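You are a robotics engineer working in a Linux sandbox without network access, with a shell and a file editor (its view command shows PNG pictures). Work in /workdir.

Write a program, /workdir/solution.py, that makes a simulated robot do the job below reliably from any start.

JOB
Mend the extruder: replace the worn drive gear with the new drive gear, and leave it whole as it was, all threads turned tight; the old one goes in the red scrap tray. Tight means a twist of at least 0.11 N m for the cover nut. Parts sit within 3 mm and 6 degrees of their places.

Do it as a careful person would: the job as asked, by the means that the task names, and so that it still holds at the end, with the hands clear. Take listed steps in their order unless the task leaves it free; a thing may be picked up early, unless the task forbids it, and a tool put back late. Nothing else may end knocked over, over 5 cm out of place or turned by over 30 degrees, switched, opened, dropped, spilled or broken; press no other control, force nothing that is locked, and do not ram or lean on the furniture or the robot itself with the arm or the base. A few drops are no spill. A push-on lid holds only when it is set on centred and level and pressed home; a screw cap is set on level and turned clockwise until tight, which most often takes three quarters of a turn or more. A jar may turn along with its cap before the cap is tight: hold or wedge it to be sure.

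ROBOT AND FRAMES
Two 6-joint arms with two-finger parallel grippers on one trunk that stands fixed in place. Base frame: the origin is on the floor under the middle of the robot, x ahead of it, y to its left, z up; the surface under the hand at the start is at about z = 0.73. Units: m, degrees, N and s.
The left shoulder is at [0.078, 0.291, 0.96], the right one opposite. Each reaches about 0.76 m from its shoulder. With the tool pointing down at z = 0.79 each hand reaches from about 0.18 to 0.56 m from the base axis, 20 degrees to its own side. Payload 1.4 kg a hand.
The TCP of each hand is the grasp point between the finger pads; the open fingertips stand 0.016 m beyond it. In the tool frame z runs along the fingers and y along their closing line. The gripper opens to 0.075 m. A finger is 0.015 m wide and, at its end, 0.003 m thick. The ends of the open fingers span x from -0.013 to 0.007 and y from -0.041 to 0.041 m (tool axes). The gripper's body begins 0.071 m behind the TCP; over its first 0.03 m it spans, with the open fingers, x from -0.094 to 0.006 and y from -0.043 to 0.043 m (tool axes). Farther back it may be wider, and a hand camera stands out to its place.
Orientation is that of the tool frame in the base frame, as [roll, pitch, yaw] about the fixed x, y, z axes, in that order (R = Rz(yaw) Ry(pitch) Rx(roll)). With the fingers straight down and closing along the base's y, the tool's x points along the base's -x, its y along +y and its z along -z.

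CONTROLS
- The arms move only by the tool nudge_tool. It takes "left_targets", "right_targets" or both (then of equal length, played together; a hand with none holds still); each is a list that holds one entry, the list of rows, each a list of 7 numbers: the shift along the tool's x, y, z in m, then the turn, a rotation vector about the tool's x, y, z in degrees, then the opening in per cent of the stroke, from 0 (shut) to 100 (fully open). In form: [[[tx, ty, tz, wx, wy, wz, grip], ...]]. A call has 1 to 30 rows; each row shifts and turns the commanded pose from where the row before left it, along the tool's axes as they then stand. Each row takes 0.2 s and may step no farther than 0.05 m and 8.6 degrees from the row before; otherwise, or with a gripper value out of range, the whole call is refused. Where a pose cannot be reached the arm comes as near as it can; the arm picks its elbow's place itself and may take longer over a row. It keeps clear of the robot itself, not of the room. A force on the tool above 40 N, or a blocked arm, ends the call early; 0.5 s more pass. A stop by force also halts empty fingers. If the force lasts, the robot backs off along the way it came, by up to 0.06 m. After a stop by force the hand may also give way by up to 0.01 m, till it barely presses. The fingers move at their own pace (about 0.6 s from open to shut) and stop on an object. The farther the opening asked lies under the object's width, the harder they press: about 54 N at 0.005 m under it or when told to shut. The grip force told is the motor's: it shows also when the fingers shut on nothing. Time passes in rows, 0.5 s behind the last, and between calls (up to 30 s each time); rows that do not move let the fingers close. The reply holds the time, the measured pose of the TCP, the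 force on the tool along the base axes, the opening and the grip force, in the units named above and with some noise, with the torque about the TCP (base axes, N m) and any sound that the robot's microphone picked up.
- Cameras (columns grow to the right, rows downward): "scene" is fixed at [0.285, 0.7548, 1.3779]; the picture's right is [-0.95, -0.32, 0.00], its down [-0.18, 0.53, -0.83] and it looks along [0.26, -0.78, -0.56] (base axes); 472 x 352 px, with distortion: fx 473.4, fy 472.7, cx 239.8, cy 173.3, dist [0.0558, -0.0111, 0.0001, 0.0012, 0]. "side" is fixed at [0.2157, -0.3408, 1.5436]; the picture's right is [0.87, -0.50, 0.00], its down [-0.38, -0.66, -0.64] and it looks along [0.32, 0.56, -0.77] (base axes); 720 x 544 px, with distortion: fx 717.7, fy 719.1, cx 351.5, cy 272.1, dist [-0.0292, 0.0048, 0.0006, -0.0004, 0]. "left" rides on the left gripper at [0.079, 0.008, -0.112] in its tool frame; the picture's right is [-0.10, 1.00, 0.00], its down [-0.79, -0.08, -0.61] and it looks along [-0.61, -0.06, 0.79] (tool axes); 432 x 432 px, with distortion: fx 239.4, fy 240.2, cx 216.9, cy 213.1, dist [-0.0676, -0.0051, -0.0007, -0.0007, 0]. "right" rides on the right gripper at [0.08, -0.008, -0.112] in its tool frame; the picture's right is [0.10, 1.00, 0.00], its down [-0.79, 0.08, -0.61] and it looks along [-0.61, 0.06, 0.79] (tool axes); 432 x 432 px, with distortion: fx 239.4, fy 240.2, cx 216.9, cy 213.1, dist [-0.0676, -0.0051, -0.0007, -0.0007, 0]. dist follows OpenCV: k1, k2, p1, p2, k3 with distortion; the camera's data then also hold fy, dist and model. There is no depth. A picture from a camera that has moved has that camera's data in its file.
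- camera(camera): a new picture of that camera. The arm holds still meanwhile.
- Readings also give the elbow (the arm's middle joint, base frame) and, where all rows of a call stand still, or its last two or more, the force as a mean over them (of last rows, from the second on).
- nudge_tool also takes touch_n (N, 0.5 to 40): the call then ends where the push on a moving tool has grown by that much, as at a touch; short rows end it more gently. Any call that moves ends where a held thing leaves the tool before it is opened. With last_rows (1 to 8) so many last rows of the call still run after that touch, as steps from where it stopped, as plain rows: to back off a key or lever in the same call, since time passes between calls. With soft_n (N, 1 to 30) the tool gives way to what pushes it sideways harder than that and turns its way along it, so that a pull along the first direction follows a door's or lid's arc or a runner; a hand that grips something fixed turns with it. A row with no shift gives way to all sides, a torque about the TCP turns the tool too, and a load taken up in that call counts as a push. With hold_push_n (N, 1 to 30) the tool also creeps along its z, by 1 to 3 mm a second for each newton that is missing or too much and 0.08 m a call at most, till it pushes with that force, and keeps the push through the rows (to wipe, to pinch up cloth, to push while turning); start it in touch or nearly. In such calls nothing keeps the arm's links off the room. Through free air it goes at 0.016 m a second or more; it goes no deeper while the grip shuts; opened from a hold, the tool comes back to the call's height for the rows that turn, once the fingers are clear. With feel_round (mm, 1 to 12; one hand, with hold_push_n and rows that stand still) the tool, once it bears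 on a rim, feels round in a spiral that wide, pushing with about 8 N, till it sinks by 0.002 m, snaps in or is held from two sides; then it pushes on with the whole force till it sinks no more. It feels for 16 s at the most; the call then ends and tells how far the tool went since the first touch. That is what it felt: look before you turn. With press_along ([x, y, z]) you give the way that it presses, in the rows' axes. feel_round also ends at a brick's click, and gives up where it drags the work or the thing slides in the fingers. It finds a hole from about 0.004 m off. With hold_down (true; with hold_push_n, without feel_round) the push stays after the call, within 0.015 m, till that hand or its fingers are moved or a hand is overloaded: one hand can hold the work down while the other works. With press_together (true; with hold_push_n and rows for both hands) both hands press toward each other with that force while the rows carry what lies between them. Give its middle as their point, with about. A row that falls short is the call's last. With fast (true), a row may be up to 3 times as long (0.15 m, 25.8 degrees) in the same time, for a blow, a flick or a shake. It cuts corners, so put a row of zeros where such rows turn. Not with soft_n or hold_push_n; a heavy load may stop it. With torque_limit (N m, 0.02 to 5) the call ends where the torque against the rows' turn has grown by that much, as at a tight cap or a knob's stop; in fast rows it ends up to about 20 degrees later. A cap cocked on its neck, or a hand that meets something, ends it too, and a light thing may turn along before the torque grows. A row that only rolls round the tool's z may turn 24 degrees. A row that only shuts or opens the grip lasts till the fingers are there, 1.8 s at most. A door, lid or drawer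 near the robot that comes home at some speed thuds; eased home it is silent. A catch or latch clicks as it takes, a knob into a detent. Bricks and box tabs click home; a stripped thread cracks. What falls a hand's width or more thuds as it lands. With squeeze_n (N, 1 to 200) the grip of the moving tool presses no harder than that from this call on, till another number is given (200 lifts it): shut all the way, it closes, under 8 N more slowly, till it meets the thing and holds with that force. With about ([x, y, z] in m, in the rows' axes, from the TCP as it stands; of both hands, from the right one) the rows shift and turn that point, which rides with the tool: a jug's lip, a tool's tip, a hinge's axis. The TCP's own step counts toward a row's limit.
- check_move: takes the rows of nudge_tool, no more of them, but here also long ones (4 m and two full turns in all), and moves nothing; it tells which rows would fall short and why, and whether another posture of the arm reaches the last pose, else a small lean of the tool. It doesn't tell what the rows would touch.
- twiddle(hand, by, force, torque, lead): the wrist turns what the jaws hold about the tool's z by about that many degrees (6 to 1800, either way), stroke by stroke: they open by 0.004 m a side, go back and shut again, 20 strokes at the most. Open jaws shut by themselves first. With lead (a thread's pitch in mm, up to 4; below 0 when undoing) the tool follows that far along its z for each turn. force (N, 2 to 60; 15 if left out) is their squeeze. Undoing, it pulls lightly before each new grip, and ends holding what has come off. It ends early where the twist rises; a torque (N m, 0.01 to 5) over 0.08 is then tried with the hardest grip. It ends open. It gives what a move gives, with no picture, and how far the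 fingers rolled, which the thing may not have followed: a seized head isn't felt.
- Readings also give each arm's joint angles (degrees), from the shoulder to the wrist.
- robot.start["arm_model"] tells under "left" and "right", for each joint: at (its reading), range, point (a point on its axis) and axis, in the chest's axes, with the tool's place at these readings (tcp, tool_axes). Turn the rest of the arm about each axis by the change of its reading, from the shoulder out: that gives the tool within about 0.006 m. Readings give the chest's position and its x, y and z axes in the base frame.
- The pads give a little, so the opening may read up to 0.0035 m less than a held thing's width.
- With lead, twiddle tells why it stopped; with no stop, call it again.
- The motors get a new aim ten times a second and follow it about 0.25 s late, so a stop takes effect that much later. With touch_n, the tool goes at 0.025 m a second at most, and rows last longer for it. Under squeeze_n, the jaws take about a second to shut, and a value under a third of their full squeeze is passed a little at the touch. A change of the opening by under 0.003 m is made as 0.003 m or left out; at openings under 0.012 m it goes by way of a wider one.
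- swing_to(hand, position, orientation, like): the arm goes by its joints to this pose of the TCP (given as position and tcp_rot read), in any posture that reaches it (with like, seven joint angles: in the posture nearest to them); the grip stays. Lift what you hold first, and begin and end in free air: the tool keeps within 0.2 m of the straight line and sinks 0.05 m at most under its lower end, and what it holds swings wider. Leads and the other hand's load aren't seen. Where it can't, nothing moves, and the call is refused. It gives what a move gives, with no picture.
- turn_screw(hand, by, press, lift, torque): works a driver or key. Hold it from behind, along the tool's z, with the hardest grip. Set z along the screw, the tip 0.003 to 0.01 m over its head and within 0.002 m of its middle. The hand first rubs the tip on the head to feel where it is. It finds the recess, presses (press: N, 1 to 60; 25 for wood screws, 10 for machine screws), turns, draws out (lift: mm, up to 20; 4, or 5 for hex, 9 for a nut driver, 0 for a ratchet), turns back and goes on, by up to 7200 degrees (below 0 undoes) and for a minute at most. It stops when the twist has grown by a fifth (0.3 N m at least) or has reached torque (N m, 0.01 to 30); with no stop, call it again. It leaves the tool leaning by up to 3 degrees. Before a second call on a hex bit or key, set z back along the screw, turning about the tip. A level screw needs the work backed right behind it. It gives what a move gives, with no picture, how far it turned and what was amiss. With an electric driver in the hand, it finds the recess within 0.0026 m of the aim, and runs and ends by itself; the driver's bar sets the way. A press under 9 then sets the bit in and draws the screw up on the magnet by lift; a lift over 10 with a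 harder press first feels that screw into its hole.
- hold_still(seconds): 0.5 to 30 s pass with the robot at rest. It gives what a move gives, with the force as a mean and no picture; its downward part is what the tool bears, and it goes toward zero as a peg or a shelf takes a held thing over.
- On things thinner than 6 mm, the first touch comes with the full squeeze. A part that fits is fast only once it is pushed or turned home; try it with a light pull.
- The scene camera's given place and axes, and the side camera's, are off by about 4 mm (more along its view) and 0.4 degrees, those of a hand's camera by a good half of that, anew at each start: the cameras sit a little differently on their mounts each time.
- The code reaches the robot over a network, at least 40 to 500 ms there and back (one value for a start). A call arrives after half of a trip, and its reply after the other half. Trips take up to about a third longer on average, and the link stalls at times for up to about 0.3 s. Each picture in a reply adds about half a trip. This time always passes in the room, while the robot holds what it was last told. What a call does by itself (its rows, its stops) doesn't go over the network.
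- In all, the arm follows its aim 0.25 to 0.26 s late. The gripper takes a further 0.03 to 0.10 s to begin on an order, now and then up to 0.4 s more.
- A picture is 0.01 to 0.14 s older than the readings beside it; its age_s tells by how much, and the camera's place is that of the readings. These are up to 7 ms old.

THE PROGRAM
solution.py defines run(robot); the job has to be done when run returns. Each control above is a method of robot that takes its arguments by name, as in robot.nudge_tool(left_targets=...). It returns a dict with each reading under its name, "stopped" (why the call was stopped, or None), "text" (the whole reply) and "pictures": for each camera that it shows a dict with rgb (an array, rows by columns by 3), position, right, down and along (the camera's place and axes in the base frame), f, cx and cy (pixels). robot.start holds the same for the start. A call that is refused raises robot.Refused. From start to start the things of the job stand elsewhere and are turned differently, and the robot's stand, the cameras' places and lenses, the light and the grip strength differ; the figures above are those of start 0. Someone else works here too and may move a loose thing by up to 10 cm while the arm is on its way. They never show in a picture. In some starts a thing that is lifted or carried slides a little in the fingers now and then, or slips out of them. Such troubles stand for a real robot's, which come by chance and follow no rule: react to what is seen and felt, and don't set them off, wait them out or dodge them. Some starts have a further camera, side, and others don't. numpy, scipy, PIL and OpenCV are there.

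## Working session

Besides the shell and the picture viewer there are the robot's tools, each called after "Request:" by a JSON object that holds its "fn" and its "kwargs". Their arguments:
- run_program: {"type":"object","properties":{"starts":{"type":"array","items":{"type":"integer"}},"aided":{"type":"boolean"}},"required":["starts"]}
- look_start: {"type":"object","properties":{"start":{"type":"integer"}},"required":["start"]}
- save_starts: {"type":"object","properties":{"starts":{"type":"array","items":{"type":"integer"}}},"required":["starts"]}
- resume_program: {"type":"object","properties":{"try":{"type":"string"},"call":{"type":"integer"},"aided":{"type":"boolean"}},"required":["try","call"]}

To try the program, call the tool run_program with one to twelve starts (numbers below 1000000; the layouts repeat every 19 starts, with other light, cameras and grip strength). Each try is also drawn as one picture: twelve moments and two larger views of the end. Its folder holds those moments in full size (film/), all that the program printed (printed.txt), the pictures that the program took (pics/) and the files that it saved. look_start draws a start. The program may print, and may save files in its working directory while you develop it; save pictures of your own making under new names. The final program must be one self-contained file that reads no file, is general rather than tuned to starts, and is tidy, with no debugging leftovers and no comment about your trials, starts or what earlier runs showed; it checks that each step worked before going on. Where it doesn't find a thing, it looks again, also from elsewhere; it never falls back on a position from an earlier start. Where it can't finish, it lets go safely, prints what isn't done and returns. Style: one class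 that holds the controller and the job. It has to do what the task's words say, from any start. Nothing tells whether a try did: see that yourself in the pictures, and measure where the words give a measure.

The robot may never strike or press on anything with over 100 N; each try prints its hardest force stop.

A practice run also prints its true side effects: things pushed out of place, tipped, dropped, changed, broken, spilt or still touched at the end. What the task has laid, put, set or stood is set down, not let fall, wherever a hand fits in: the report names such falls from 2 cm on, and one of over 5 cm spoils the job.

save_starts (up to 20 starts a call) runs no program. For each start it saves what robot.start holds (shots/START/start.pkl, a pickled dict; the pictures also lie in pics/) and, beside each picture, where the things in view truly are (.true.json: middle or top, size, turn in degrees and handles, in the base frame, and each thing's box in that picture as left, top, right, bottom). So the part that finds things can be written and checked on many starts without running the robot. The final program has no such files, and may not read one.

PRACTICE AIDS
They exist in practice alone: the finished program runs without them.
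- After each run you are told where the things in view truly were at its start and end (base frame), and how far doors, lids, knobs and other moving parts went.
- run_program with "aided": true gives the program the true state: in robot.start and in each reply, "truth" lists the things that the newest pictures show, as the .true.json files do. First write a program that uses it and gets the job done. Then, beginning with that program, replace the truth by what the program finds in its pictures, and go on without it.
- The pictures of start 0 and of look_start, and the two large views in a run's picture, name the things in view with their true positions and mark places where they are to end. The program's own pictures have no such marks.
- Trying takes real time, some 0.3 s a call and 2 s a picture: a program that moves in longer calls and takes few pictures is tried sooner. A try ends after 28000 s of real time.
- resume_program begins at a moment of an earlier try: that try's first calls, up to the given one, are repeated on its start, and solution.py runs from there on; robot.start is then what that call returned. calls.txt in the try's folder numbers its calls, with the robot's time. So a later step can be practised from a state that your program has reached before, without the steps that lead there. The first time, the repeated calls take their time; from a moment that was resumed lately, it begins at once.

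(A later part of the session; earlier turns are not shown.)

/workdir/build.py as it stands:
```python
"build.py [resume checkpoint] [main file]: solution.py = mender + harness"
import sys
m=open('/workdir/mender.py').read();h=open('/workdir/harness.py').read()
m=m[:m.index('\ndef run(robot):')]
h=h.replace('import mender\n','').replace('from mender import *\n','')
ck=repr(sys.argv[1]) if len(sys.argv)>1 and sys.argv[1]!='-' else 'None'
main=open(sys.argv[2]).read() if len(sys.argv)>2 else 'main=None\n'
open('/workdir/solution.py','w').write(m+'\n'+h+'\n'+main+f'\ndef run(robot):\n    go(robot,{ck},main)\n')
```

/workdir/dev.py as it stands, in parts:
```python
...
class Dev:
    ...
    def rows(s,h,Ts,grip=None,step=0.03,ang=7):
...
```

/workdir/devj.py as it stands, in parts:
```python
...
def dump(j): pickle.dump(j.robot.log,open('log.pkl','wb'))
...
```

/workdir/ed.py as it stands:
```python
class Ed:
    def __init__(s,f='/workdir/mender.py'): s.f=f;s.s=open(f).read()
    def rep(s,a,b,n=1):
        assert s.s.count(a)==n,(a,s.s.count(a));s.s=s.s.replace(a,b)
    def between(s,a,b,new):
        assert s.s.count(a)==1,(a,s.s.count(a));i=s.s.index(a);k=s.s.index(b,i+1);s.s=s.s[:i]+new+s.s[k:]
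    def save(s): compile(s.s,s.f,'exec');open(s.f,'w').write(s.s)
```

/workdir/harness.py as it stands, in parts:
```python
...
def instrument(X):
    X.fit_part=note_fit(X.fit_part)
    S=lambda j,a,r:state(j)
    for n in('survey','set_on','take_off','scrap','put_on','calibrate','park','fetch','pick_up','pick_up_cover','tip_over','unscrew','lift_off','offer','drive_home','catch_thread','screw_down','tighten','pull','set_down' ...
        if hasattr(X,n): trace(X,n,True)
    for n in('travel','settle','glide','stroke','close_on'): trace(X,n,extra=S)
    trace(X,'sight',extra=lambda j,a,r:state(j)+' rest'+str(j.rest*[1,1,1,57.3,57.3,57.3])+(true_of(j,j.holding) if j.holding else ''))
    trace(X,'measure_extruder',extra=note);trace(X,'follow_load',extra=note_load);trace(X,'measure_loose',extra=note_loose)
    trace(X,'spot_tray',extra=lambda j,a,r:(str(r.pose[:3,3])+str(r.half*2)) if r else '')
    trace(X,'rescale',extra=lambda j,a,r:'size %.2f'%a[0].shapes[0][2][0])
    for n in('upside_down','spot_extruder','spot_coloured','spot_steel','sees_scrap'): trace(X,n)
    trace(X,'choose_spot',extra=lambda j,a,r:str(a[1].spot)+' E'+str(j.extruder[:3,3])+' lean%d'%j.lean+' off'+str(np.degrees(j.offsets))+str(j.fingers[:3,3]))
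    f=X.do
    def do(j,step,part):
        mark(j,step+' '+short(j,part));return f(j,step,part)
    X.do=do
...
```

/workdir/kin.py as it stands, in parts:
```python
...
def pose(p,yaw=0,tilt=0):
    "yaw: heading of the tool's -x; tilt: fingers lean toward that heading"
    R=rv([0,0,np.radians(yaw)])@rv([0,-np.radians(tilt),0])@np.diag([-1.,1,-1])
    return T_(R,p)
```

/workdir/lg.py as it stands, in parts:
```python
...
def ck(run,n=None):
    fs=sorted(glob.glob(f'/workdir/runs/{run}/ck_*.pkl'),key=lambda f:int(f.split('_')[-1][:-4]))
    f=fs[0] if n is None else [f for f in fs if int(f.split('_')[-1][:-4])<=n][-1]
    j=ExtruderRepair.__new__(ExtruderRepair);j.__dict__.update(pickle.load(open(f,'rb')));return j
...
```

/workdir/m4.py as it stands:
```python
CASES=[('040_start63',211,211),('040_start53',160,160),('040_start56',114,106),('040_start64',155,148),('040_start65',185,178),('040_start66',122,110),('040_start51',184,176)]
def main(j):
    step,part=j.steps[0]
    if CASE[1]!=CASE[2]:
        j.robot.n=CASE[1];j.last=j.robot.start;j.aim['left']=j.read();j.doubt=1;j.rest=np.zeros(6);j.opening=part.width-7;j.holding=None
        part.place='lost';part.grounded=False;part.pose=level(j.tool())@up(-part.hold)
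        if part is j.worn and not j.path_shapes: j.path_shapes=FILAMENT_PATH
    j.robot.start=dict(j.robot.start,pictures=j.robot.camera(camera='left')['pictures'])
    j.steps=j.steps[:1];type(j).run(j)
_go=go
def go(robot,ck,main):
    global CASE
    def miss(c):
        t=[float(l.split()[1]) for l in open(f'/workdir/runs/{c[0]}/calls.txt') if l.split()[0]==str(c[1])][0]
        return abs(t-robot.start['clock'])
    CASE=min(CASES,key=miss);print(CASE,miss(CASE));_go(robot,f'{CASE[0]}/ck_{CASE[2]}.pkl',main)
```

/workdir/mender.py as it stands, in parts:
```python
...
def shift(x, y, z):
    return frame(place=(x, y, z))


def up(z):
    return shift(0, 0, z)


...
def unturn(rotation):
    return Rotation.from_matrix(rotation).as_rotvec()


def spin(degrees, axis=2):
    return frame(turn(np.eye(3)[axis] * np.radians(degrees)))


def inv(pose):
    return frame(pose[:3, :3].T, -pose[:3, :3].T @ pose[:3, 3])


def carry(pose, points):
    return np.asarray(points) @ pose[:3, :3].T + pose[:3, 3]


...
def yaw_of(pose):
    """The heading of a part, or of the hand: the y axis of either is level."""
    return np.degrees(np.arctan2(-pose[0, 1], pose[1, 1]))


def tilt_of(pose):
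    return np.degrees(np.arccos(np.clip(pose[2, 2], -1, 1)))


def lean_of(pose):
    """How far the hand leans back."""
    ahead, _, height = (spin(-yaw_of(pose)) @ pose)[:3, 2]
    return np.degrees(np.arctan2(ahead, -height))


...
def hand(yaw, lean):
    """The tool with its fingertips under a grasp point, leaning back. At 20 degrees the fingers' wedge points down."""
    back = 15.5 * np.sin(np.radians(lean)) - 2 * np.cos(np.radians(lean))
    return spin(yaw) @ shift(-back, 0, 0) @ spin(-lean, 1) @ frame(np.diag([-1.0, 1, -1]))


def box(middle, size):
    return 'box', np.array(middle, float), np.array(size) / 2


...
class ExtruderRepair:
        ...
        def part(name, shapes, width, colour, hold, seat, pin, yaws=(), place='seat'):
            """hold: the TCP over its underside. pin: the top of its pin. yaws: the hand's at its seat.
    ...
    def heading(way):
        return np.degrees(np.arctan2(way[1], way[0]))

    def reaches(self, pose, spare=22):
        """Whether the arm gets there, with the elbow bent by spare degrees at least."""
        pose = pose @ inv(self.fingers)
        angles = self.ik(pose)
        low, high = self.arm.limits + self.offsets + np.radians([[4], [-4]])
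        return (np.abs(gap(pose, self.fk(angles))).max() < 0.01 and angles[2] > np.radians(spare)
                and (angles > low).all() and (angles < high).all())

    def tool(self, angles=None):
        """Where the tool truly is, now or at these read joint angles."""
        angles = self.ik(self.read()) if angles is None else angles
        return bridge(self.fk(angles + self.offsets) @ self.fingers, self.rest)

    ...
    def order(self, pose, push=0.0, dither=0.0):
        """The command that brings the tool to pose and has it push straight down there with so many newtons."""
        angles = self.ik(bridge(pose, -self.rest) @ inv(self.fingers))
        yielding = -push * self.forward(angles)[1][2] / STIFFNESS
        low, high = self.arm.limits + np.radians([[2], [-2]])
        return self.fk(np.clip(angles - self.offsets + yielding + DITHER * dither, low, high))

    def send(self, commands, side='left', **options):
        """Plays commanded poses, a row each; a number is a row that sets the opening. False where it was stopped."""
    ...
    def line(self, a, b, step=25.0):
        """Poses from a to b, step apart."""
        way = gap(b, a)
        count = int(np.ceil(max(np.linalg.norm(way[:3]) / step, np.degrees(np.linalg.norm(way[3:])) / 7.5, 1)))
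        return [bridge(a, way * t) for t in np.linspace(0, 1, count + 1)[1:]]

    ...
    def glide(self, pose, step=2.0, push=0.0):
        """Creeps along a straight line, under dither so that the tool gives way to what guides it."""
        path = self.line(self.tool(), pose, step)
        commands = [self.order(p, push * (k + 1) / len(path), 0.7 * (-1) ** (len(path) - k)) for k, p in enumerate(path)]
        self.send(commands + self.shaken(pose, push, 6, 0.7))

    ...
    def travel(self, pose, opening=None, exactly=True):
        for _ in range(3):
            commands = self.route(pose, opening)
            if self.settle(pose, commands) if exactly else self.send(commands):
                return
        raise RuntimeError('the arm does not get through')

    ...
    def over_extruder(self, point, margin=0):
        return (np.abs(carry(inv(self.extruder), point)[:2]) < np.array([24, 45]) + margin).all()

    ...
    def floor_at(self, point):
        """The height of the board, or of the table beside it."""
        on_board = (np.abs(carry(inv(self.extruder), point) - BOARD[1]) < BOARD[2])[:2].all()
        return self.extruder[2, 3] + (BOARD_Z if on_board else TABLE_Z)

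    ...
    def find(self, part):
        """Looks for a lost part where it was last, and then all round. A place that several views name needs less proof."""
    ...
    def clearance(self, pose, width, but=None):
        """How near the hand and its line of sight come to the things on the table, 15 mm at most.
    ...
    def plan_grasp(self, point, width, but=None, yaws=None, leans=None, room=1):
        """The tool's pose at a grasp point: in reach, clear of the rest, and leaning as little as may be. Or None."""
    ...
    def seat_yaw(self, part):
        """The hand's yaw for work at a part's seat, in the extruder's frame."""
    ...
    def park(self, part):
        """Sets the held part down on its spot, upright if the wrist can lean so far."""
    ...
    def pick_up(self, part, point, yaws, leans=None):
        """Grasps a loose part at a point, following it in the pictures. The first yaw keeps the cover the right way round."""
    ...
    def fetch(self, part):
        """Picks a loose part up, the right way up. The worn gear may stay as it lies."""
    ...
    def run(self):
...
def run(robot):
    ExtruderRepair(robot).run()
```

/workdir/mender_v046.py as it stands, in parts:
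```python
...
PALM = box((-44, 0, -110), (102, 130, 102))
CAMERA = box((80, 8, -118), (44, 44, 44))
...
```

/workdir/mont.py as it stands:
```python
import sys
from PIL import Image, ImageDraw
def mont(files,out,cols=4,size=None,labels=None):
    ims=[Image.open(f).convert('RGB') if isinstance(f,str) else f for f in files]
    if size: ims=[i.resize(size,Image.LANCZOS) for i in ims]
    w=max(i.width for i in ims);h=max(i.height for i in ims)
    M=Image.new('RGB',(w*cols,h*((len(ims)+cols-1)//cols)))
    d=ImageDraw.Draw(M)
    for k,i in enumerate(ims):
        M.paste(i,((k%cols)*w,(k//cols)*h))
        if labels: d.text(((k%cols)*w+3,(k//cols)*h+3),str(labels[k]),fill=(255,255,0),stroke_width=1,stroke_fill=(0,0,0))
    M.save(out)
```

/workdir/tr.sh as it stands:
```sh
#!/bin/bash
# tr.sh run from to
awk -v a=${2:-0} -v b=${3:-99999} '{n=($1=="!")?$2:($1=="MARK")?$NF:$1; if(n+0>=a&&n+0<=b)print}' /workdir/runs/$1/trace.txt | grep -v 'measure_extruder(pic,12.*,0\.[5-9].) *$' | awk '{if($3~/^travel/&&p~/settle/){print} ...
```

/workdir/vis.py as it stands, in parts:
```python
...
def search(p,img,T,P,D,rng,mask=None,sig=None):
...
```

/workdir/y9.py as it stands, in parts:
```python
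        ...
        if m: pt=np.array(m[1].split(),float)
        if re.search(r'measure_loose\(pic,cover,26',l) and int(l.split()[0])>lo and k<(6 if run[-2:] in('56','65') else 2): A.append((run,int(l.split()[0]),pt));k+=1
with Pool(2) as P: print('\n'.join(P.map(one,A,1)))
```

View /workdir/pics/v.png

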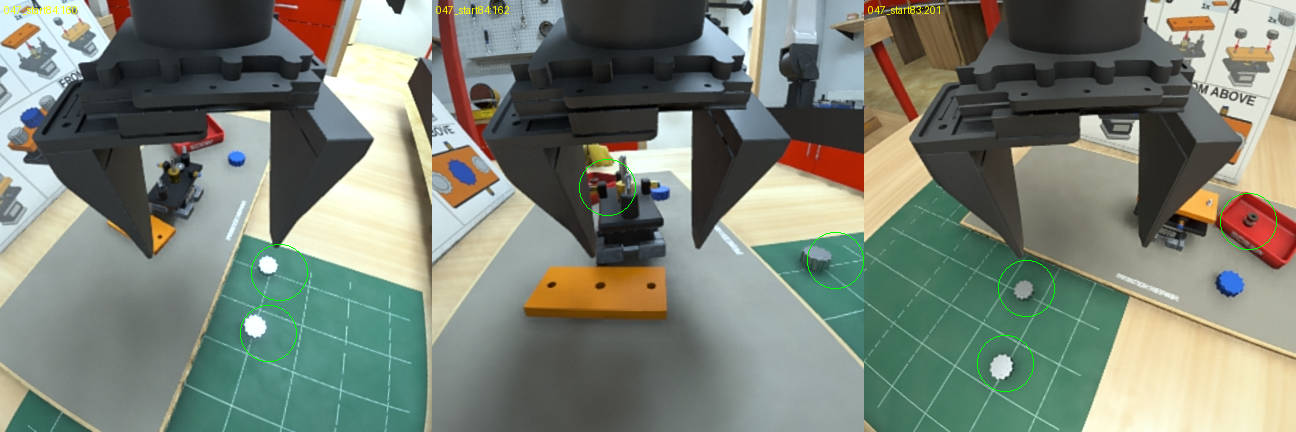

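```bash
cd /workdir && cat > e_tmp.py <<'EOF'
from ed import Ed
e=Ed()
e.between("    def pick_up_cover(self, part):","    def fetch(self, part):",'''    def draw_clear(self, part, yaws):
        """Slides the cover, under the shut fingertips, to where the fingers get round it. False where they can't."""
        middle = part.pose[:3, 3] + (0, 0, part.hold)
        away = spin(self.heading(middle[:2] - self.extruder[:2, 3]))
        ways = (carry(away @ spin(yaw), (length, 0, 0)) for length in (45, 70) for yaw in (0, -35, 35, -70, 70, -105, 105))
        way = next((way for way in ways if self.floor_at(middle + 1.5 * way) == self.floor_at(middle)
                    and self.plan_grasp(middle + way, part.width + 18, part, yaws, room=8) is not None), None)
        touch = None if way is None else self.plan_grasp(middle + way / 8 + (0, 0, 5), 0, part, room=4)
        if touch is None:
            return False
        self.travel(up(10) @ touch, 0)
        self.glide(touch, 2, 6)
        self.send([self.order(pose, 6) for pose in self.line(touch, shift(*way) @ touch, 3)])
        self.glide(up(15) @ self.tool(), 3)
        part.place, part.pose = 'lost', shift(*way) @ part.pose
        self.find(part)
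        return True

    def pick_up_cover(self, part):
        """Where the cover leans, or its middle can't be got at, it is only brought into the open: False."""
        flat, uphill = tilt_of(part.pose) < 25, self.heading(part.pose[:2, 1] * part.pose[2, 1])
        yaws = yaw_of(part.pose) + self.seat_yaw(part) + np.array([0, 180]) if flat else [uphill]
        leans, options = None if flat else (45, 38, 30), []
        for along in (0, -18, 18, -34, 34):
            point = carry(part.pose, (0, along, 0)) + (0, 0, part.hold)
            grasp = self.plan_grasp(point, part.width + 8, part, yaws, leans, -6)
            room = -99 if grasp is None else self.clearance(grasp, part.width + 8, part)
            options.append((min(room, 7 + 4 * len(part.misses)) - abs(along) / 8, along, point))
        merit, along, point = max(options, key=lambda option: option[0])
        if flat and (along or merit < 1) and not self.over_extruder(part.pose[:3, 3]) and self.draw_clear(part, yaws):
            return False
        self.pick_up(part, point, yaws, leans)
        if flat and not along:
            return True
        self.park(part)
        return False

''')
e.save()
EOF
python3 e_tmp.py && sed -i "s/'pick_up_cover',/'pick_up_cover','draw_clear',/" harness.py && cat > m5.py <<'EOF'
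def probe(j):
    out=[]
    def ask(poses):
        aim=j.aim['left'];rows=[]
        for p in poses:
            c=j.order(p);s=inv(aim)@c;aim=c;rows.append([*map(float,s[:3,3]/1e3),*map(float,np.degrees(unturn(s[:3,:3]))),100.])
        return j.robot.r.check_move(left_targets=[rows])
    for y in(0,120,240,360):
        for lean in(0,10,20,32,45):
            for yaw in(-70,-35,0,35,70):
                poses=[shift(x,y,752)@hand(yaw,lean) for x in range(400,179,-20)]
                r=ask(poses);out.append((y,lean,yaw,[j.reaches(p,16) for p in poses],r['text'],{k:v for k,v in r.items() if k not in('text','pictures')},poses))
    pickle.dump(out,open('probe.pkl','wb'))
def main(j):
    j.robot.start=dict(j.robot.start,pictures=j.robot.camera(camera='left')['pictures'])
    j.steps=j.steps[:1];type(j).run(j);probe(j)
EOF
python3 build.py 047_start84/ck_153.pkl m5.py
```

```text
(no output)
```

Request:
{"fn": "resume_program", "kwargs": {"try": "047_start84", "call": 153, "aided": true}}

```text
start 84: the program ran to its end; ended at 784 s after 184 calls; force stops 0; side effects: none; picture: runs/048_start84/film.png
truly, at the start (base frame, m): new drive gear middle [0.46, 0.022, 0.747], turned -28.0 degrees; extruder cover middle [0.525, 0.08, 0.804], turned -90.0 degrees; cover nut middle [0.525, 0.115, 0.815], turned -90.0 degrees; cover nut middle [0.525, 0.045, 0.815], turned -90.0 degrees; feed wheel middle [0.525, 0.08, 0.819], turned -90.0 degrees; red scrap tray top [0.573, -0.078, 0.743], turned -132.0 degrees; extruder body middle [0.525, 0.08, 0.78], turned -90.0 degrees; printer repair board middle [0.535, 0.08, 0.741], turned -90.0 degrees; scrap tray middle [0.573, -0.078, 0.75], turned -132.0 degrees
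truly, at the end (base frame, m): new drive gear middle [0.526, 0.08, 0.791], turned -82.0 degrees; extruder cover middle [0.552, 0.149, 0.743], turned -11.0 degrees; cover nut middle [0.371, 0.137, 0.737], turned -106.0 degrees; cover nut middle [0.366, 0.213, 0.737], turned -87.0 degrees; feed wheel middle [0.473, -0.042, 0.745], turned -75.0 degrees; worn drive gear middle [0.566, -0.092, 0.751], turned -37.0 degrees; red scrap tray top [0.573, -0.078, 0.743], turned -132.0 degrees; extruder body middle [0.525, 0.08, 0.78], turned -89.0 degrees; printer repair board middle [0.535, 0.08, 0.741], turned -90.0 degrees; extruder leaflet middle [0.812, 0.053, 0.863], turned -91.0 degrees; scrap tray middle [0.573, -0.078, 0.75], turned -132.0 degrees; pink screen cloth middle [0.605, 0.513, 0.751], its own corners [[0.566, 0.601, 0.732], [0.589, 0.51, 0.731], [0.641, 0.447, 0.731], [0.622, 0.545, 0.78]], 20% lying open; yellow bench cloth middle [0.606, -0.383, 0.749], its own corners [[0.542, -0.316, 0.739], [0.591, -0.387, 0.73], [0.579, -0.429, 0.742], [0.66, -0.312, 0.731]], 25% lying open
Trying again: the cover is not where it should be.
Stopped: the cover cannot be picked up the right way. Not done: put on the cover
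cpu 109.904351421 clock 758.3
```

```bash
cd /workdir && cp mender_v046.py solution.py; W=240 ./tr.sh 048_start84 163 180 | cut -c1-200 | grep -v "upside_down\|follow_load" | tail -22; python3 - <<'EOF'
import pickle,re
o=pickle.load(open('/workdir/runs/048_start84/probe.pkl','rb'))
print(o[52][4][:900]);print(o[52][5]);print(o[0][4][:400]);print(o[-1][4][:400])
EOF
```

```text
 168 483 glide(<25.6 87.4 -24.7 y-34 t28>,3) -> <25.4 87.0 -25.0 y-34 t28> w0.0 g43 F[1.4 0.2 0.6] Mz-0.05
 168 483 find(cover)
 168 483 inspect(cover,[583.9 185.2 744.6])
 169 487 travel(<37.9 108.0 -15.2 y-13 t28>,62,False) -> <37.8 107.9 -11.5 y-13 t28> w61.9 g0 F[-1. -0.1 0.8] Mz0.05
 170 487 measure_loose(pic,cover,50,3,0.55) -> False [583.9 185.2 746. ]<43.4 106.8 -63.7 y79 t1> q0.17 TRUE [550. 147. 743.] y-11 t0 body [525. 80. 780.] t0
 170 487 inspect(cover,[583.9 185.2 744.6]) -> False 
 171 494 travel(<37.8 107.9 72.0 y-13 t28>,75,False) -> <34.3 108.4 66.8 y-13 t28> w74.9 g0 F[-0.4 0.4 0.2] Mz0.05
 172 498 travel(<-35.6 126.6 94.4 y-63 t15>,75,False) -> <-35.4 127.6 91.7 y-63 t15> w74.9 g0 F[0.8 0.1 0.6] Mz0.00
 173 498 spot_coloured(pic,cover) -> ([562. 151.3 744.6]) 
 173 498 inspect(cover,[562. 151.3 744.6],0.55)
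 174 502 travel(<21.3 78.7 -15.2 y-92 t28>,62,False) -> <23.3 77.9 -9.5 y-92 t28> w61.9 g0 F[ 1.7 -0.1 0.2] Mz0.01
 175 502 measure_loose(pic,cover,50,3,0.55) -> True [568.3 144.4 746.4]<27.3 66.3 -63.3 y79 t1> q0.98 TRUE [550. 147. 743.] y-11 t0 body [525. 80. 780.] t0
 175 502 inspect(cover,[562. 151.3 744.6],0.55) -> True 
 175 502 draw_clear(cover,[-10.2 169.8]) -> True 
 175 502 pick_up_cover(cover) -> False 
 175 502 pick_up_cover(cover)
 175 502 draw_clear(cover,[-10.4 169.6])
 177 520 travel(<24.8 74.4 -30.5 y-32 t28>,0) -> <24.5 74.1 -30.9 y-32 t28> w0.0 g42 F[-1.6 -1. 0.3] Mz-0.01
 178 523 glide(<24.8 74.4 -40.5 y-32 t28>,2,6) -> <19.2 76.8 -39.9 y-32 t27> w0.0 g42 F[-4.2 0.7 9.8] Mz0.02
 180 530 glide(<26.3 89.5 -25.0 y-34 t28>,3) -> <26.3 89.1 -25.3 y-34 t28> w0.0 g42 F[-0.2 0.4 -0.7] Mz0.02
 180 530 find(cover)
 180 530 inspect(cover,[585. 186.2 744.6])
left hand would fall short: row 11, 12 (row 11: the arm would meet the robot's body; short by 0.004 m and 0.0 degrees; no clear posture reaches the last pose from here; it does with the tool turned by [-11.0, 11.0, 1.0] degrees about the base axes)
{'stopped': None, 'left hand would fall short': "row 11, 12 (row 11: the arm would meet the robot's body; short by 0.004 m and 0.0 degrees; no clear posture reaches the last pose from here; it does with the tool turned by [-11.0, 11.0, 1.0] degrees about the base axes)", 'truth': [{'name': 'new drive gear', 'centre': [0.526, 0.08, 0.791], 'size': [0.015, 0.015, 0.016], 'yaw': -82.0, 'tilt': 0, 'foot_top_z': [0.783, 0.799]}, {'name': 'extruder cover', 'centre': [0.552, 0.149, 0.743], 'size': [0.09, 0.044, 0.008], 'yaw': -11.0, 'tilt': 0, 'foot_top_z': [0.739, 0.747]}, {'name': 'cover nut', 'centre': [0.371, 0.137, 0.737], 'size': [0.023, 0.023, 0.014], 'yaw': -106.0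, 'tilt': 0, 'foot_top_z': [0.73, 0.744]}, {'name': 'cover nut', 'centre': [0.366, 0.213, 0.737], 'size': [0.023, 0.023, 0.014], 'yaw': -87.0, 'tilt': 0, 'foot_top_z': [0.73, 0.744]}, {'name': 'feed wheel', 'centre': [0.473, -0.042, 0.745], 'size': [0.03, 0.03, 0.013], 'yaw': -75.0, 'tilt': 0, 'foot_top_z': [0.739, 0.752]}, {'name': 'worn drive gear', 'centre': [0.566, -0.092, 0.751], 'size': [0.015, 0.015, 0.016], 'yaw': -37.0, 'tilt': 0, 'foot_top_z': [0.743, 0.759]}, {'name': 'red scrap tray', 'top': [0.573, -0.078, 0.743], 'size': [0.09, 0.07], 'yaw': -132.0}, {'name': 'extruder body', 'centre': [0.525, 0.08, 0.78], 'size': [0.09, 0.066, 0.083], 'yaw': -89.0, 'tilt': 0, 'foot_top_z': [0.739, 0.822]}, {'name': 'printer repair board', 'centre': [0.535, 0.08, 0.741], 'size': [0.56, 0.24, 0.023], 'yaw': -90.0, 'tilt': 0, 'foot_top_z': [0.73, 0.753]}, {'name': 'extruder leaflet', 'centre': [0.812, 0.053, 0.863], 'size': [0.42, 0.193, 0.265], 'yaw': -91.0, 'tilt': 0, 'foot_top_z': [0.73, 0.995]}, {'name': 'scrap tray', 'centre': [0.573, -0.078, 0.75], 'size': [0.1, 0.08, 0.022], 'yaw': -132.0, 'tilt': 0, 'foot_top_z': [0.739, 0.761]}, {'name': 'pink screen cloth', 'centre': [0.605, 0.513, 0.751], 'corners': [[0.566, 0.601, 0.732], [0.545, 0.46, 0.75], [0.641, 0.447, 0.731], [0.681, 0.565, 0.75]], 'top_z': 0.796, 'own_corners': [[0.566, 0.601, 0.732], [0.589, 0.51, 0.731], [0.641, 0.447, 0.731], [0.622, 0.545, 0.78]], 'lies_open': 0.2}, {'name': 'yellow bench cloth', 'centre': [0.606, -0.383, 0.749], 'corners': [[0.66, -0.312, 0.731], [0.534, -0.326, 0.731], [0.597, -0.491, 0.731], [0.703, -0.422, 0.737]], 'top_z': 0.791, 'own_corners': [[0.542, -0.316, 0.739], [0.591, -0.387, 0.73], [0.579, -0.429, 0.742], [0.66, -0.312, 0.731]], 'lies_open': 0.25}]}
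left hand would fall short: row 10, 11, 12 (row 10: the arm would meet the robot's body; short by 0.009 m and 0.0 degrees; no clear posture reaches the last pose from here)
left hand would fall short: row 9, 10, 11, 12 (row 9: the arm would meet the robot's body; short by 0.014 m and 0.0 degrees; no clear posture reaches the last pose from here)
```

```bash
cd /workdir && python3 - <<'EOF'
import pickle,re
o=pickle.load(open('/workdir/runs/048_start84/probe.pkl','rb'))
print([x[4][:150] for x in o if 'body' not in x[4]][:3])
T={}
for y,lean,yaw,re_,text,d,poses in o:
    m=re.search(r'row ([\d, ]+) \(',text);bad=[int(k) for k in m[1].split(',')] if m else []
    xs=list(range(400,179,-20));first=xs[bad[0]-1] if bad else 0;mine=[x for x,r in zip(xs,re_) if not r]
    T.setdefault((y,lean),[]).append(f"{first:3d}{'b' if 'body' in text else ' '}({max(mine) if mine else 0:3d})")
for k,v in T.items(): print(k,' '.join(v))
EOF
cat > z2.py <<'EOF'
from lg import *
from multiprocessing import Pool
def one(a):
    run,n,y=a;j=ck(run,n);c=j.cover;c.place='loose';s=f'{run} y{y}: '
    for x in range(-30,61,10):
        c.pose=j.extruder@shift(x,y,-61)@spin(79);best=(-99,0,0)
        for along in(0,-18,18,-34,34,-40,40):
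            pt=carry(c.pose,(0,along,0))+(0,0,c.hold)
            g=j.plan_grasp(pt,52,c,[yaw_of(c.pose)-90],range(14,48,4),-8)
            if g is not None:
                r=j.clearance(g,52,c);best=max(best,(min(r,7)-abs(along)/8,r,along))
        s+=f' {best[1]:5.1f}@{best[2]:3d}'
    return s
with Pool(2) as P: print('\n'.join(P.map(one,[(r,n,y) for r,n in(('047_start84',153),('047_start81',170)) for y in(62,68,74,80,88)],1)))
EOF
export OMP_NUM_THREADS=1 OPENBLAS_NUM_THREADS=1; time python3 z2.py
```

```text
['every row is in reach', 'every row is in reach', 'left hand would fall short: row 10, 11, 12 (row 10: joint 3 at its end (1 is at the shoulder); short by 0.237 m and 40.0 degrees; another posture of t']
(0, 0) 220b(  0) 200b(  0)   0 (  0) 220b(  0) 220b(300)
(0, 10) 220b(  0) 260b(  0) 280b(  0) 260b(  0) 240b(340)
(0, 20) 220b(  0) 280b(  0) 300b(  0) 280b(  0) 260b(400)
(0, 32) 240b(  0) 280b(  0) 320b(  0) 300b(180) 260b(400)
(0, 45) 240b(  0) 280b(  0) 300b(  0) 280b(240) 280b(400)
(120, 0) 220b(  0) 200b(  0)   0 (  0) 200b(  0) 220b(180)
(120, 10) 220b(  0) 260b(  0) 280b(  0) 260b(  0) 220b(220)
(120, 20) 220b(  0) 280b(  0) 300b(  0) 280b(  0) 240b(280)
(120, 32) 240b(  0) 300b(  0) 320b(  0) 300b(  0) 260b(340)
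(120, 45) 240b(220) 280b(260) 320b(  0) 280b(200) 260b(400)
(240, 0) 220b(  0) 200b(  0) 200b(  0) 200b(  0) 220b(  0)
(240, 10) 220b(  0) 260b(  0) 280b(  0) 260b(  0) 220b(  0)
(240, 20) 240b(180) 280b(200) 300b(200) 280b(  0) 220b(  0)
(240, 32) 240b(200) 300b(260) 320b(260) 300b(  0) 240b(200)
(240, 45) 240b(200) 220 (300) 320b(300) 300b(  0) 240b(280)
(360, 0) 220b(  0) 200b(  0) 180b(  0) 200b(  0) 220b(  0)
(360, 10) 220b(  0) 260b(  0) 280b(  0) 260b(  0) 220b(  0)
(360, 20) 220b(  0) 280b(  0) 300b(200) 280b(200) 220b(180)
(360, 32) 240b(200) 280b(  0) 320b(260) 300b(260) 240b(200)
(360, 45) 240b(280) 280b(  0) 320b(320) 300b(300) 240b(200)
047_start84 y62:    5.7@ 18   7.6@ 18  10.2@ 34   2.4@ 34   6.6@ 40  -2.0@-40   9.2@-40  12.2@-34   9.2@-18  13.5@-18
047_start84 y68:   11.7@ 18   5.3@ 18   7.3@ 18   8.5@ 40   6.8@ 40  -2.0@-40   9.2@-40  12.2@-34   9.2@-18  13.5@-18
047_start84 y74:    7.6@  0  12.5@ 18   5.9@ 18   7.2@ 40  -7.3@ 18   0.3@-34   9.2@-40  12.2@-34   9.2@-18   8.2@  0
047_start84 y80:    8.8@  0  11.1@ 18   7.2@ 34   7.1@ 40   4.9@ 40   6.1@-40   8.2@-34   5.4@-18   9.2@-18   8.5@  0
047_start84 y88:    5.7@  0   7.4@ 18   9.8@ 34  11.1@ 34   4.5@ 34   8.3@ 40   8.8@-34   5.4@-18   9.8@-18   8.5@  0
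047_start81 y62:    5.7@ 18   7.6@ 18  10.2@ 34   2.4@ 34   6.6@ 40   6.4@-40  10.8@-34  15.0@-34  12.8@-18   7.4@  0
047_start81 y68:   11.7@ 18   5.3@ 18   7.3@ 18   8.5@ 40   6.8@ 40   6.4@-40  10.8@-34  15.0@-34  12.8@-18   7.4@  0
047_start81 y74:    7.6@  0  12.5@ 18   5.9@ 18   7.2@ 40  -1.3@-40   6.4@-40  10.8@-34  15.0@-34  12.8@-18   7.6@  0
047_start81 y80:    8.8@  0  11.1@ 18   7.2@ 34   7.1@ 40   4.9@ 40   6.4@-40  10.8@-34   9.4@-18  12.8@-18  11.6@  0
047_start81 y88:    5.7@  0   7.4@ 18   9.8@ 34  11.1@ 34   4.5@ 34  11.0@-40  12.3@-34   9.4@-18  15.0@-18  11.7@  0
real	0m7.420s
user	0m11.395s
sys	0m0.288s
```

```bash
cd /workdir && cp mender_v046.py mender_try.py && cat > z3.py <<'EOF'
from lg import *
import re
o=pickle.load(open('/workdir/runs/048_start84/probe.pkl','rb'));j=ck('047_start84',153)
cube=np.array(list(product((-1,1),repeat=3)));D=[]
for y,lean,yaw,re_,text,d,poses in o:
    m=re.search(r'row ([\d, ]+) \(',text);bad=[int(k) for k in m[1].split(',')] if m else []
    if bad and 'body' not in text: continue
    for k,p in enumerate(poses):
        if not re_[k] or bad and k+1>bad[0]: continue
        c=j.order(p);D.append((k+1 in bad,carry(c,np.vstack([m_+cube*h for _,m_,h in(PALM,CAMERA)])),(y,lean,yaw,400-20*k)))
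B=np.array([d[0] for d in D]);P=np.array([d[1] for d in D]);print(len(D),B.sum())
for Z in(830,845,860,880,2000):
    v=np.where(P[...,2]<Z,P[...,0],999).min(1)
    print(Z,'bad: max',np.sort(v[B])[-4:],'good min',np.sort(v[~B])[[0,10,40,80]])
EOF
python3 z3.py
```

```text
759 84
830 bad: max [248.58 248.74 250.81 252.87] good min [127.18 144.78 163.06 170.61]
845 bad: max [158.79 163.   171.93 183.01] good min [127.18 144.78 162.55 169.24]
860 bad: max [152.64 154.41 155.29 155.41] good min [ 73.47 114.43 146.62 160.68]
880 bad: max [152.13 152.54 155.29 155.41] good min [ 73.47 114.43 144.92 160.  ]
2000 bad: max [149.11 149.2  149.57 151.06] good min [ 73.47 114.43 144.92 159.42]
```

```bash
cd /workdir && rm mender_try.py && cat > e_tmp.py <<'EOF'
from ed import Ed
e=Ed()
e.between("    def draw_clear(self, part, yaws):","    def fetch(self, part):",'''    def pick_up_cover(self, part):
        """Where the cover leans, or only an end of it can be got at, it is set down in the open again: False."""
        flat, uphill = tilt_of(part.pose) < 25, self.heading(part.pose[:2, 1] * part.pose[2, 1])
        yaws = yaw_of(part.pose) + self.seat_yaw(part) + np.array([0, 180]) if flat else [uphill]
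        options = []
        for along in (0, -18, 18, -34, 34, -40, 40):
            point = carry(part.pose, (0, along, 0)) + (0, 0, part.hold)
            leans = (45, 38, 30) if not flat else range(14, 48, 4) if along else None
            grasp = self.plan_grasp(point, part.width + 8, part, yaws, leans, -6)
            room = -99 if grasp is None else self.clearance(grasp, part.width + 8, part)
            options.append((min(room, 7 + 4 * len(part.misses)) - abs(along) / 8, along, point, leans))
        _, along, point, leans = max(options, key=lambda option: option[0])
        self.pick_up(part, point, yaws, leans)
        if flat and not along:
            return True
        self.park(part)
        return False

''')
e.rep("""        least = min(15, housings[:, 2].min() - self.floor_at(pose[:3, 3]))
""","""        least = min(15, housings[:, 2].min() - self.floor_at(pose[:3, 3]), housings[:, 0].min() - TRUNK_FRONT)
""")
e.rep('''come to the things on the table, 15 mm at most.''','''come to the things on the table and to the trunk, 15 mm at most.''')
e.rep("""CAMERA = box((80, 8, -118), (44, 44, 44))
""","""CAMERA = box((80, 8, -118), (44, 44, 44))
TRUNK_FRONT = 168
""")
e.save()
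EOF
python3 e_tmp.py && cat > z4.py <<'EOF'
from lg import *
j=ck('047_start83',194);n=j.nuts[0];n.place='loose'
for y in(-100,0,120,240,330):
    s=f'y{y}:'
    for x in(250,265,283,300,330,365):
        pt=np.array([x,y,751.]);g=j.plan_grasp(pt,41,n);v=[j.plan_grasp(pt+(0,0,h),41,n,room=8) for h in(28,60,100)];v=next((a for a in v if a is not None),None)
        s+=f'  {x}:'+('none' if g is None else f'y{yaw_of(g):.0f} l{lean_of(g):.0f} c{j.clearance(g,41,n):.0f}')+('' if v is not None else ' NOVIEW')
    print(s)
EOF
export OMP_NUM_THREADS=1 OPENBLAS_NUM_THREADS=1; python3 z4.py; sed -i 's/measure_loose\\(pic,cover,26/measure_loose\\(pic,cover,(26|50)/' y9.py; python3 y9.py | cut -c1-160 | tail -8
```

```text
y-100:  250:y-95 l20 c12  265:y-78 l20 c15  283:y-61 l20 c15  300:y-59 l20 c15  330:y-56 l20 c15  365:y-53 l20 c15
y0:  250:y-88 l20 c14  265:y-86 l20 c15  283:y-53 l20 c15  300:y-51 l20 c15  330:y-48 l20 c15  365:y-45 l20 c15
y120:  250:y-88 l20 c15  265:y-71 l20 c15  283:y-54 l20 c15  300:y-52 l20 c15  330:y-34 l20 c15  365:y-31 l20 c15
y240:  250:y-93 l20 c14  265:y-76 l20 c15  283:y-60 l20 c15  300:y-44 l20 c15  330:y32 l20 c15  365:y-71 l20 c6
y330:  250:y84 l20 c11  265:y83 l20 c15  283:y68 l20 c15  300:y52 l20 c15  330:y-9 l20 c14  365:y6 l20 c15
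040_start65:204 True q0.60 [518.29 135.8  774.81] y-137 t48 true [500. 137. 778.] y-51 t54 12s along -18 yaw -47 lean 45 clear 12.5
040_start65:208 True q0.95 [513.9  138.39 779.63] y-141 t55 true [500. 137. 778.] y-51 t54 14s along 0 yaw -51 lean 45 clear 10.3
040_start63:220 True q0.95 [558.7  161.19 744.93] y82 t2 true [550. 154. 743.] y-11 t0 12s along -40 yaw -8 lean 18 clear 8.5
040_start63:236 True q0.93 [558.81 162.38 744.65] y82 t2 true [550. 154. 743.] y-11 t0 10s along -40 yaw -8 lean 18 clear 8.6
040_start53:176 True q0.92 [527.14 143.76 745.03] y85 t1 true [523. 151. 743.] y-5 t0 11s along 34 yaw -5 lean 38 clear 6.7
040_start53:192 True q0.93 [528.92 145.29 744.58] y85 t1 true [524. 150. 743.] y-5 t0 12s along 34 yaw -5 lean 42 clear 8.5
040_start64:157 True q0.97 [531.09 196.24 745.08] y70 t2 true [531. 194. 743.] y-21 t0 13s along 40 yaw -20 lean 38 clear 7.9
040_start64:162 True q0.97 [531.1  196.26 745.57] y70 t1 true [531. 194. 743.] y-21 t0 13s along 40 yaw -20 lean 38 clear 8.1
```

```bash
cd /workdir && sed -i "s/^CASES=.*/CASES=[('047_start84',153,153),('047_start83',194,194)]/" m4.py && python3 build.py - m4.py
```

```text
(no output)
```

Request:
{"fn": "resume_program", "kwargs": {"try": "047_start84", "call": 153, "aided": true}}

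```text
start 84: the program ran to its end; ended at 544 s after 42 calls; force stops 0; side effects: none; picture: runs/049_start84/film.png
truly, at the start (base frame, m): new drive gear middle [0.46, 0.022, 0.747], turned -28.0 degrees; extruder cover middle [0.525, 0.08, 0.804], turned -90.0 degrees; cover nut middle [0.525, 0.115, 0.815], turned -90.0 degrees; cover nut middle [0.525, 0.045, 0.815], turned -90.0 degrees; feed wheel middle [0.525, 0.08, 0.819], turned -90.0 degrees; red scrap tray top [0.573, -0.078, 0.743], turned -132.0 degrees; extruder body middle [0.525, 0.08, 0.78], turned -90.0 degrees; printer repair board middle [0.535, 0.08, 0.741], turned -90.0 degrees; scrap tray middle [0.573, -0.078, 0.75], turned -132.0 degrees
truly, at the end (base frame, m): new drive gear middle [0.525, 0.08, 0.791], turned -82.0 degrees; extruder cover middle [0.525, 0.081, 0.804], turned -89.0 degrees; cover nut middle [0.371, 0.137, 0.737], turned -106.0 degrees; cover nut middle [0.366, 0.213, 0.737], turned -87.0 degrees; feed wheel middle [0.472, -0.042, 0.745], turned -75.0 degrees; worn drive gear middle [0.566, -0.092, 0.751], turned -37.0 degrees; extruder body middle [0.525, 0.08, 0.78], turned -89.0 degrees; printer repair board middle [0.535, 0.08, 0.741], turned -90.0 degrees; scrap tray middle [0.573, -0.078, 0.75], turned -132.0 degrees; extruder leaflet middle [0.812, 0.053, 0.863], turned -91.0 degrees; yellow bench cloth middle [0.606, -0.383, 0.749], its own corners [[0.542, -0.316, 0.739], [0.591, -0.387, 0.73], [0.579, -0.429, 0.742], [0.66, -0.312, 0.731]], 25% lying open
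('047_start84', 153, 153) 0.0
Trying again: the cover is not where it should be.
The extruder is mended.
cpu 21.751151634 clock 544.2
```

Request:
{"fn": "resume_program", "kwargs": {"try": "047_start83", "call": 194, "aided": true}}

```text
start 83: the program ran to its end; ended at 722 s after 58 calls; force stops 0; side effects: none; picture: runs/050_start83/film.png
truly, at the start (base frame, m): new drive gear middle [0.455, 0.189, 0.747], turned -66.0 degrees; extruder cover middle [0.525, 0.13, 0.804], turned -90.0 degrees; cover nut middle [0.525, 0.165, 0.815], turned -90.0 degrees; cover nut middle [0.525, 0.095, 0.815], turned -90.0 degrees; feed wheel middle [0.525, 0.13, 0.819], turned -90.0 degrees; red scrap tray top [0.572, 0.005, 0.743], turned -117.0 degrees; extruder body middle [0.525, 0.13, 0.78], turned -90.0 degrees; printer repair board middle [0.535, 0.13, 0.741], turned -90.0 degrees; scrap tray middle [0.572, 0.005, 0.75], turned -117.0 degrees
truly, at the end (base frame, m): new drive gear middle [0.525, 0.13, 0.791], turned -142.0 degrees; extruder cover middle [0.525, 0.13, 0.804], turned -91.0 degrees; cover nut middle [0.526, 0.165, 0.815], turned -72.0 degrees; cover nut middle [0.367, 0.263, 0.737], turned -79.0 degrees; feed wheel middle [0.471, 0.039, 0.745], turned 7.0 degrees; worn drive gear middle [0.581, 0.018, 0.751], turned -33.0 degrees; red scrap tray top [0.572, 0.005, 0.743], turned -117.0 degrees; extruder body middle [0.525, 0.13, 0.78], turned -91.0 degrees; printer repair board middle [0.535, 0.13, 0.741], turned -90.0 degrees; scrap tray middle [0.572, 0.005, 0.75], turned -117.0 degrees; extruder leaflet middle [0.779, 0.236, 0.863], turned -93.0 degrees; yellow bench cloth middle [0.606, -0.333, 0.749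], its own corners [[0.542, -0.266, 0.739], [0.591, -0.337, 0.73], [0.579, -0.379, 0.742], [0.66, -0.262, 0.731]], 25% lying open; pink screen cloth middle [0.605, 0.563, 0.751], its own corners [[0.566, 0.651, 0.732], [0.589, 0.56, 0.731], [0.641, 0.497, 0.731], [0.622, 0.595, 0.78]], 20% lying open
('047_start83', 194, 194) 0.0
Trying again: the cover nut 1 is not where it should be.
The extruder is mended.
cpu 59.809921176 clock 722.1
```

```bash
cd /workdir && cp mender_v046.py solution.py; grep -n "Trying\|drop of\|MARK" runs/047_start86/trace.txt | cut -c1-100
```

```text
3:MARK survey None call 0
33:MARK take_off feed wheel call 15
68:MARK take_off cover nut 1 call 30
123:MARK take_off cover nut 2 call 62
172:The drop of cover nut 2 at call 90 row 4 of 18
173:Trying again: the cover nut 2 is not where it should be.
188:MARK take_off cover call 98
219:MARK scrap worn gear call 114
255:MARK put_on new gear call 134
318:MARK put_on cover call 161
357:MARK put_on cover nut 1 call 176
466:MARK put_on cover nut 2 call 239
478:Trying again: the cover nut 2 is not where it should be.
506:Trying again: the cover nut 2 is not where it should be.
533:The drop of cover nut 2 at call 272 row 11 of 24
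535:Trying again: the cover nut 2 is not where it should be.
570:Trying again: the cover nut 2 is not where it should be.
603:Trying again: the cover nut 2 is not where it should be.
902:MARK put_on feed wheel call 471
917:The drop of feed wheel at call 477 row 11 of 16
919:Trying again: the feed wheel is not where it should be.
```

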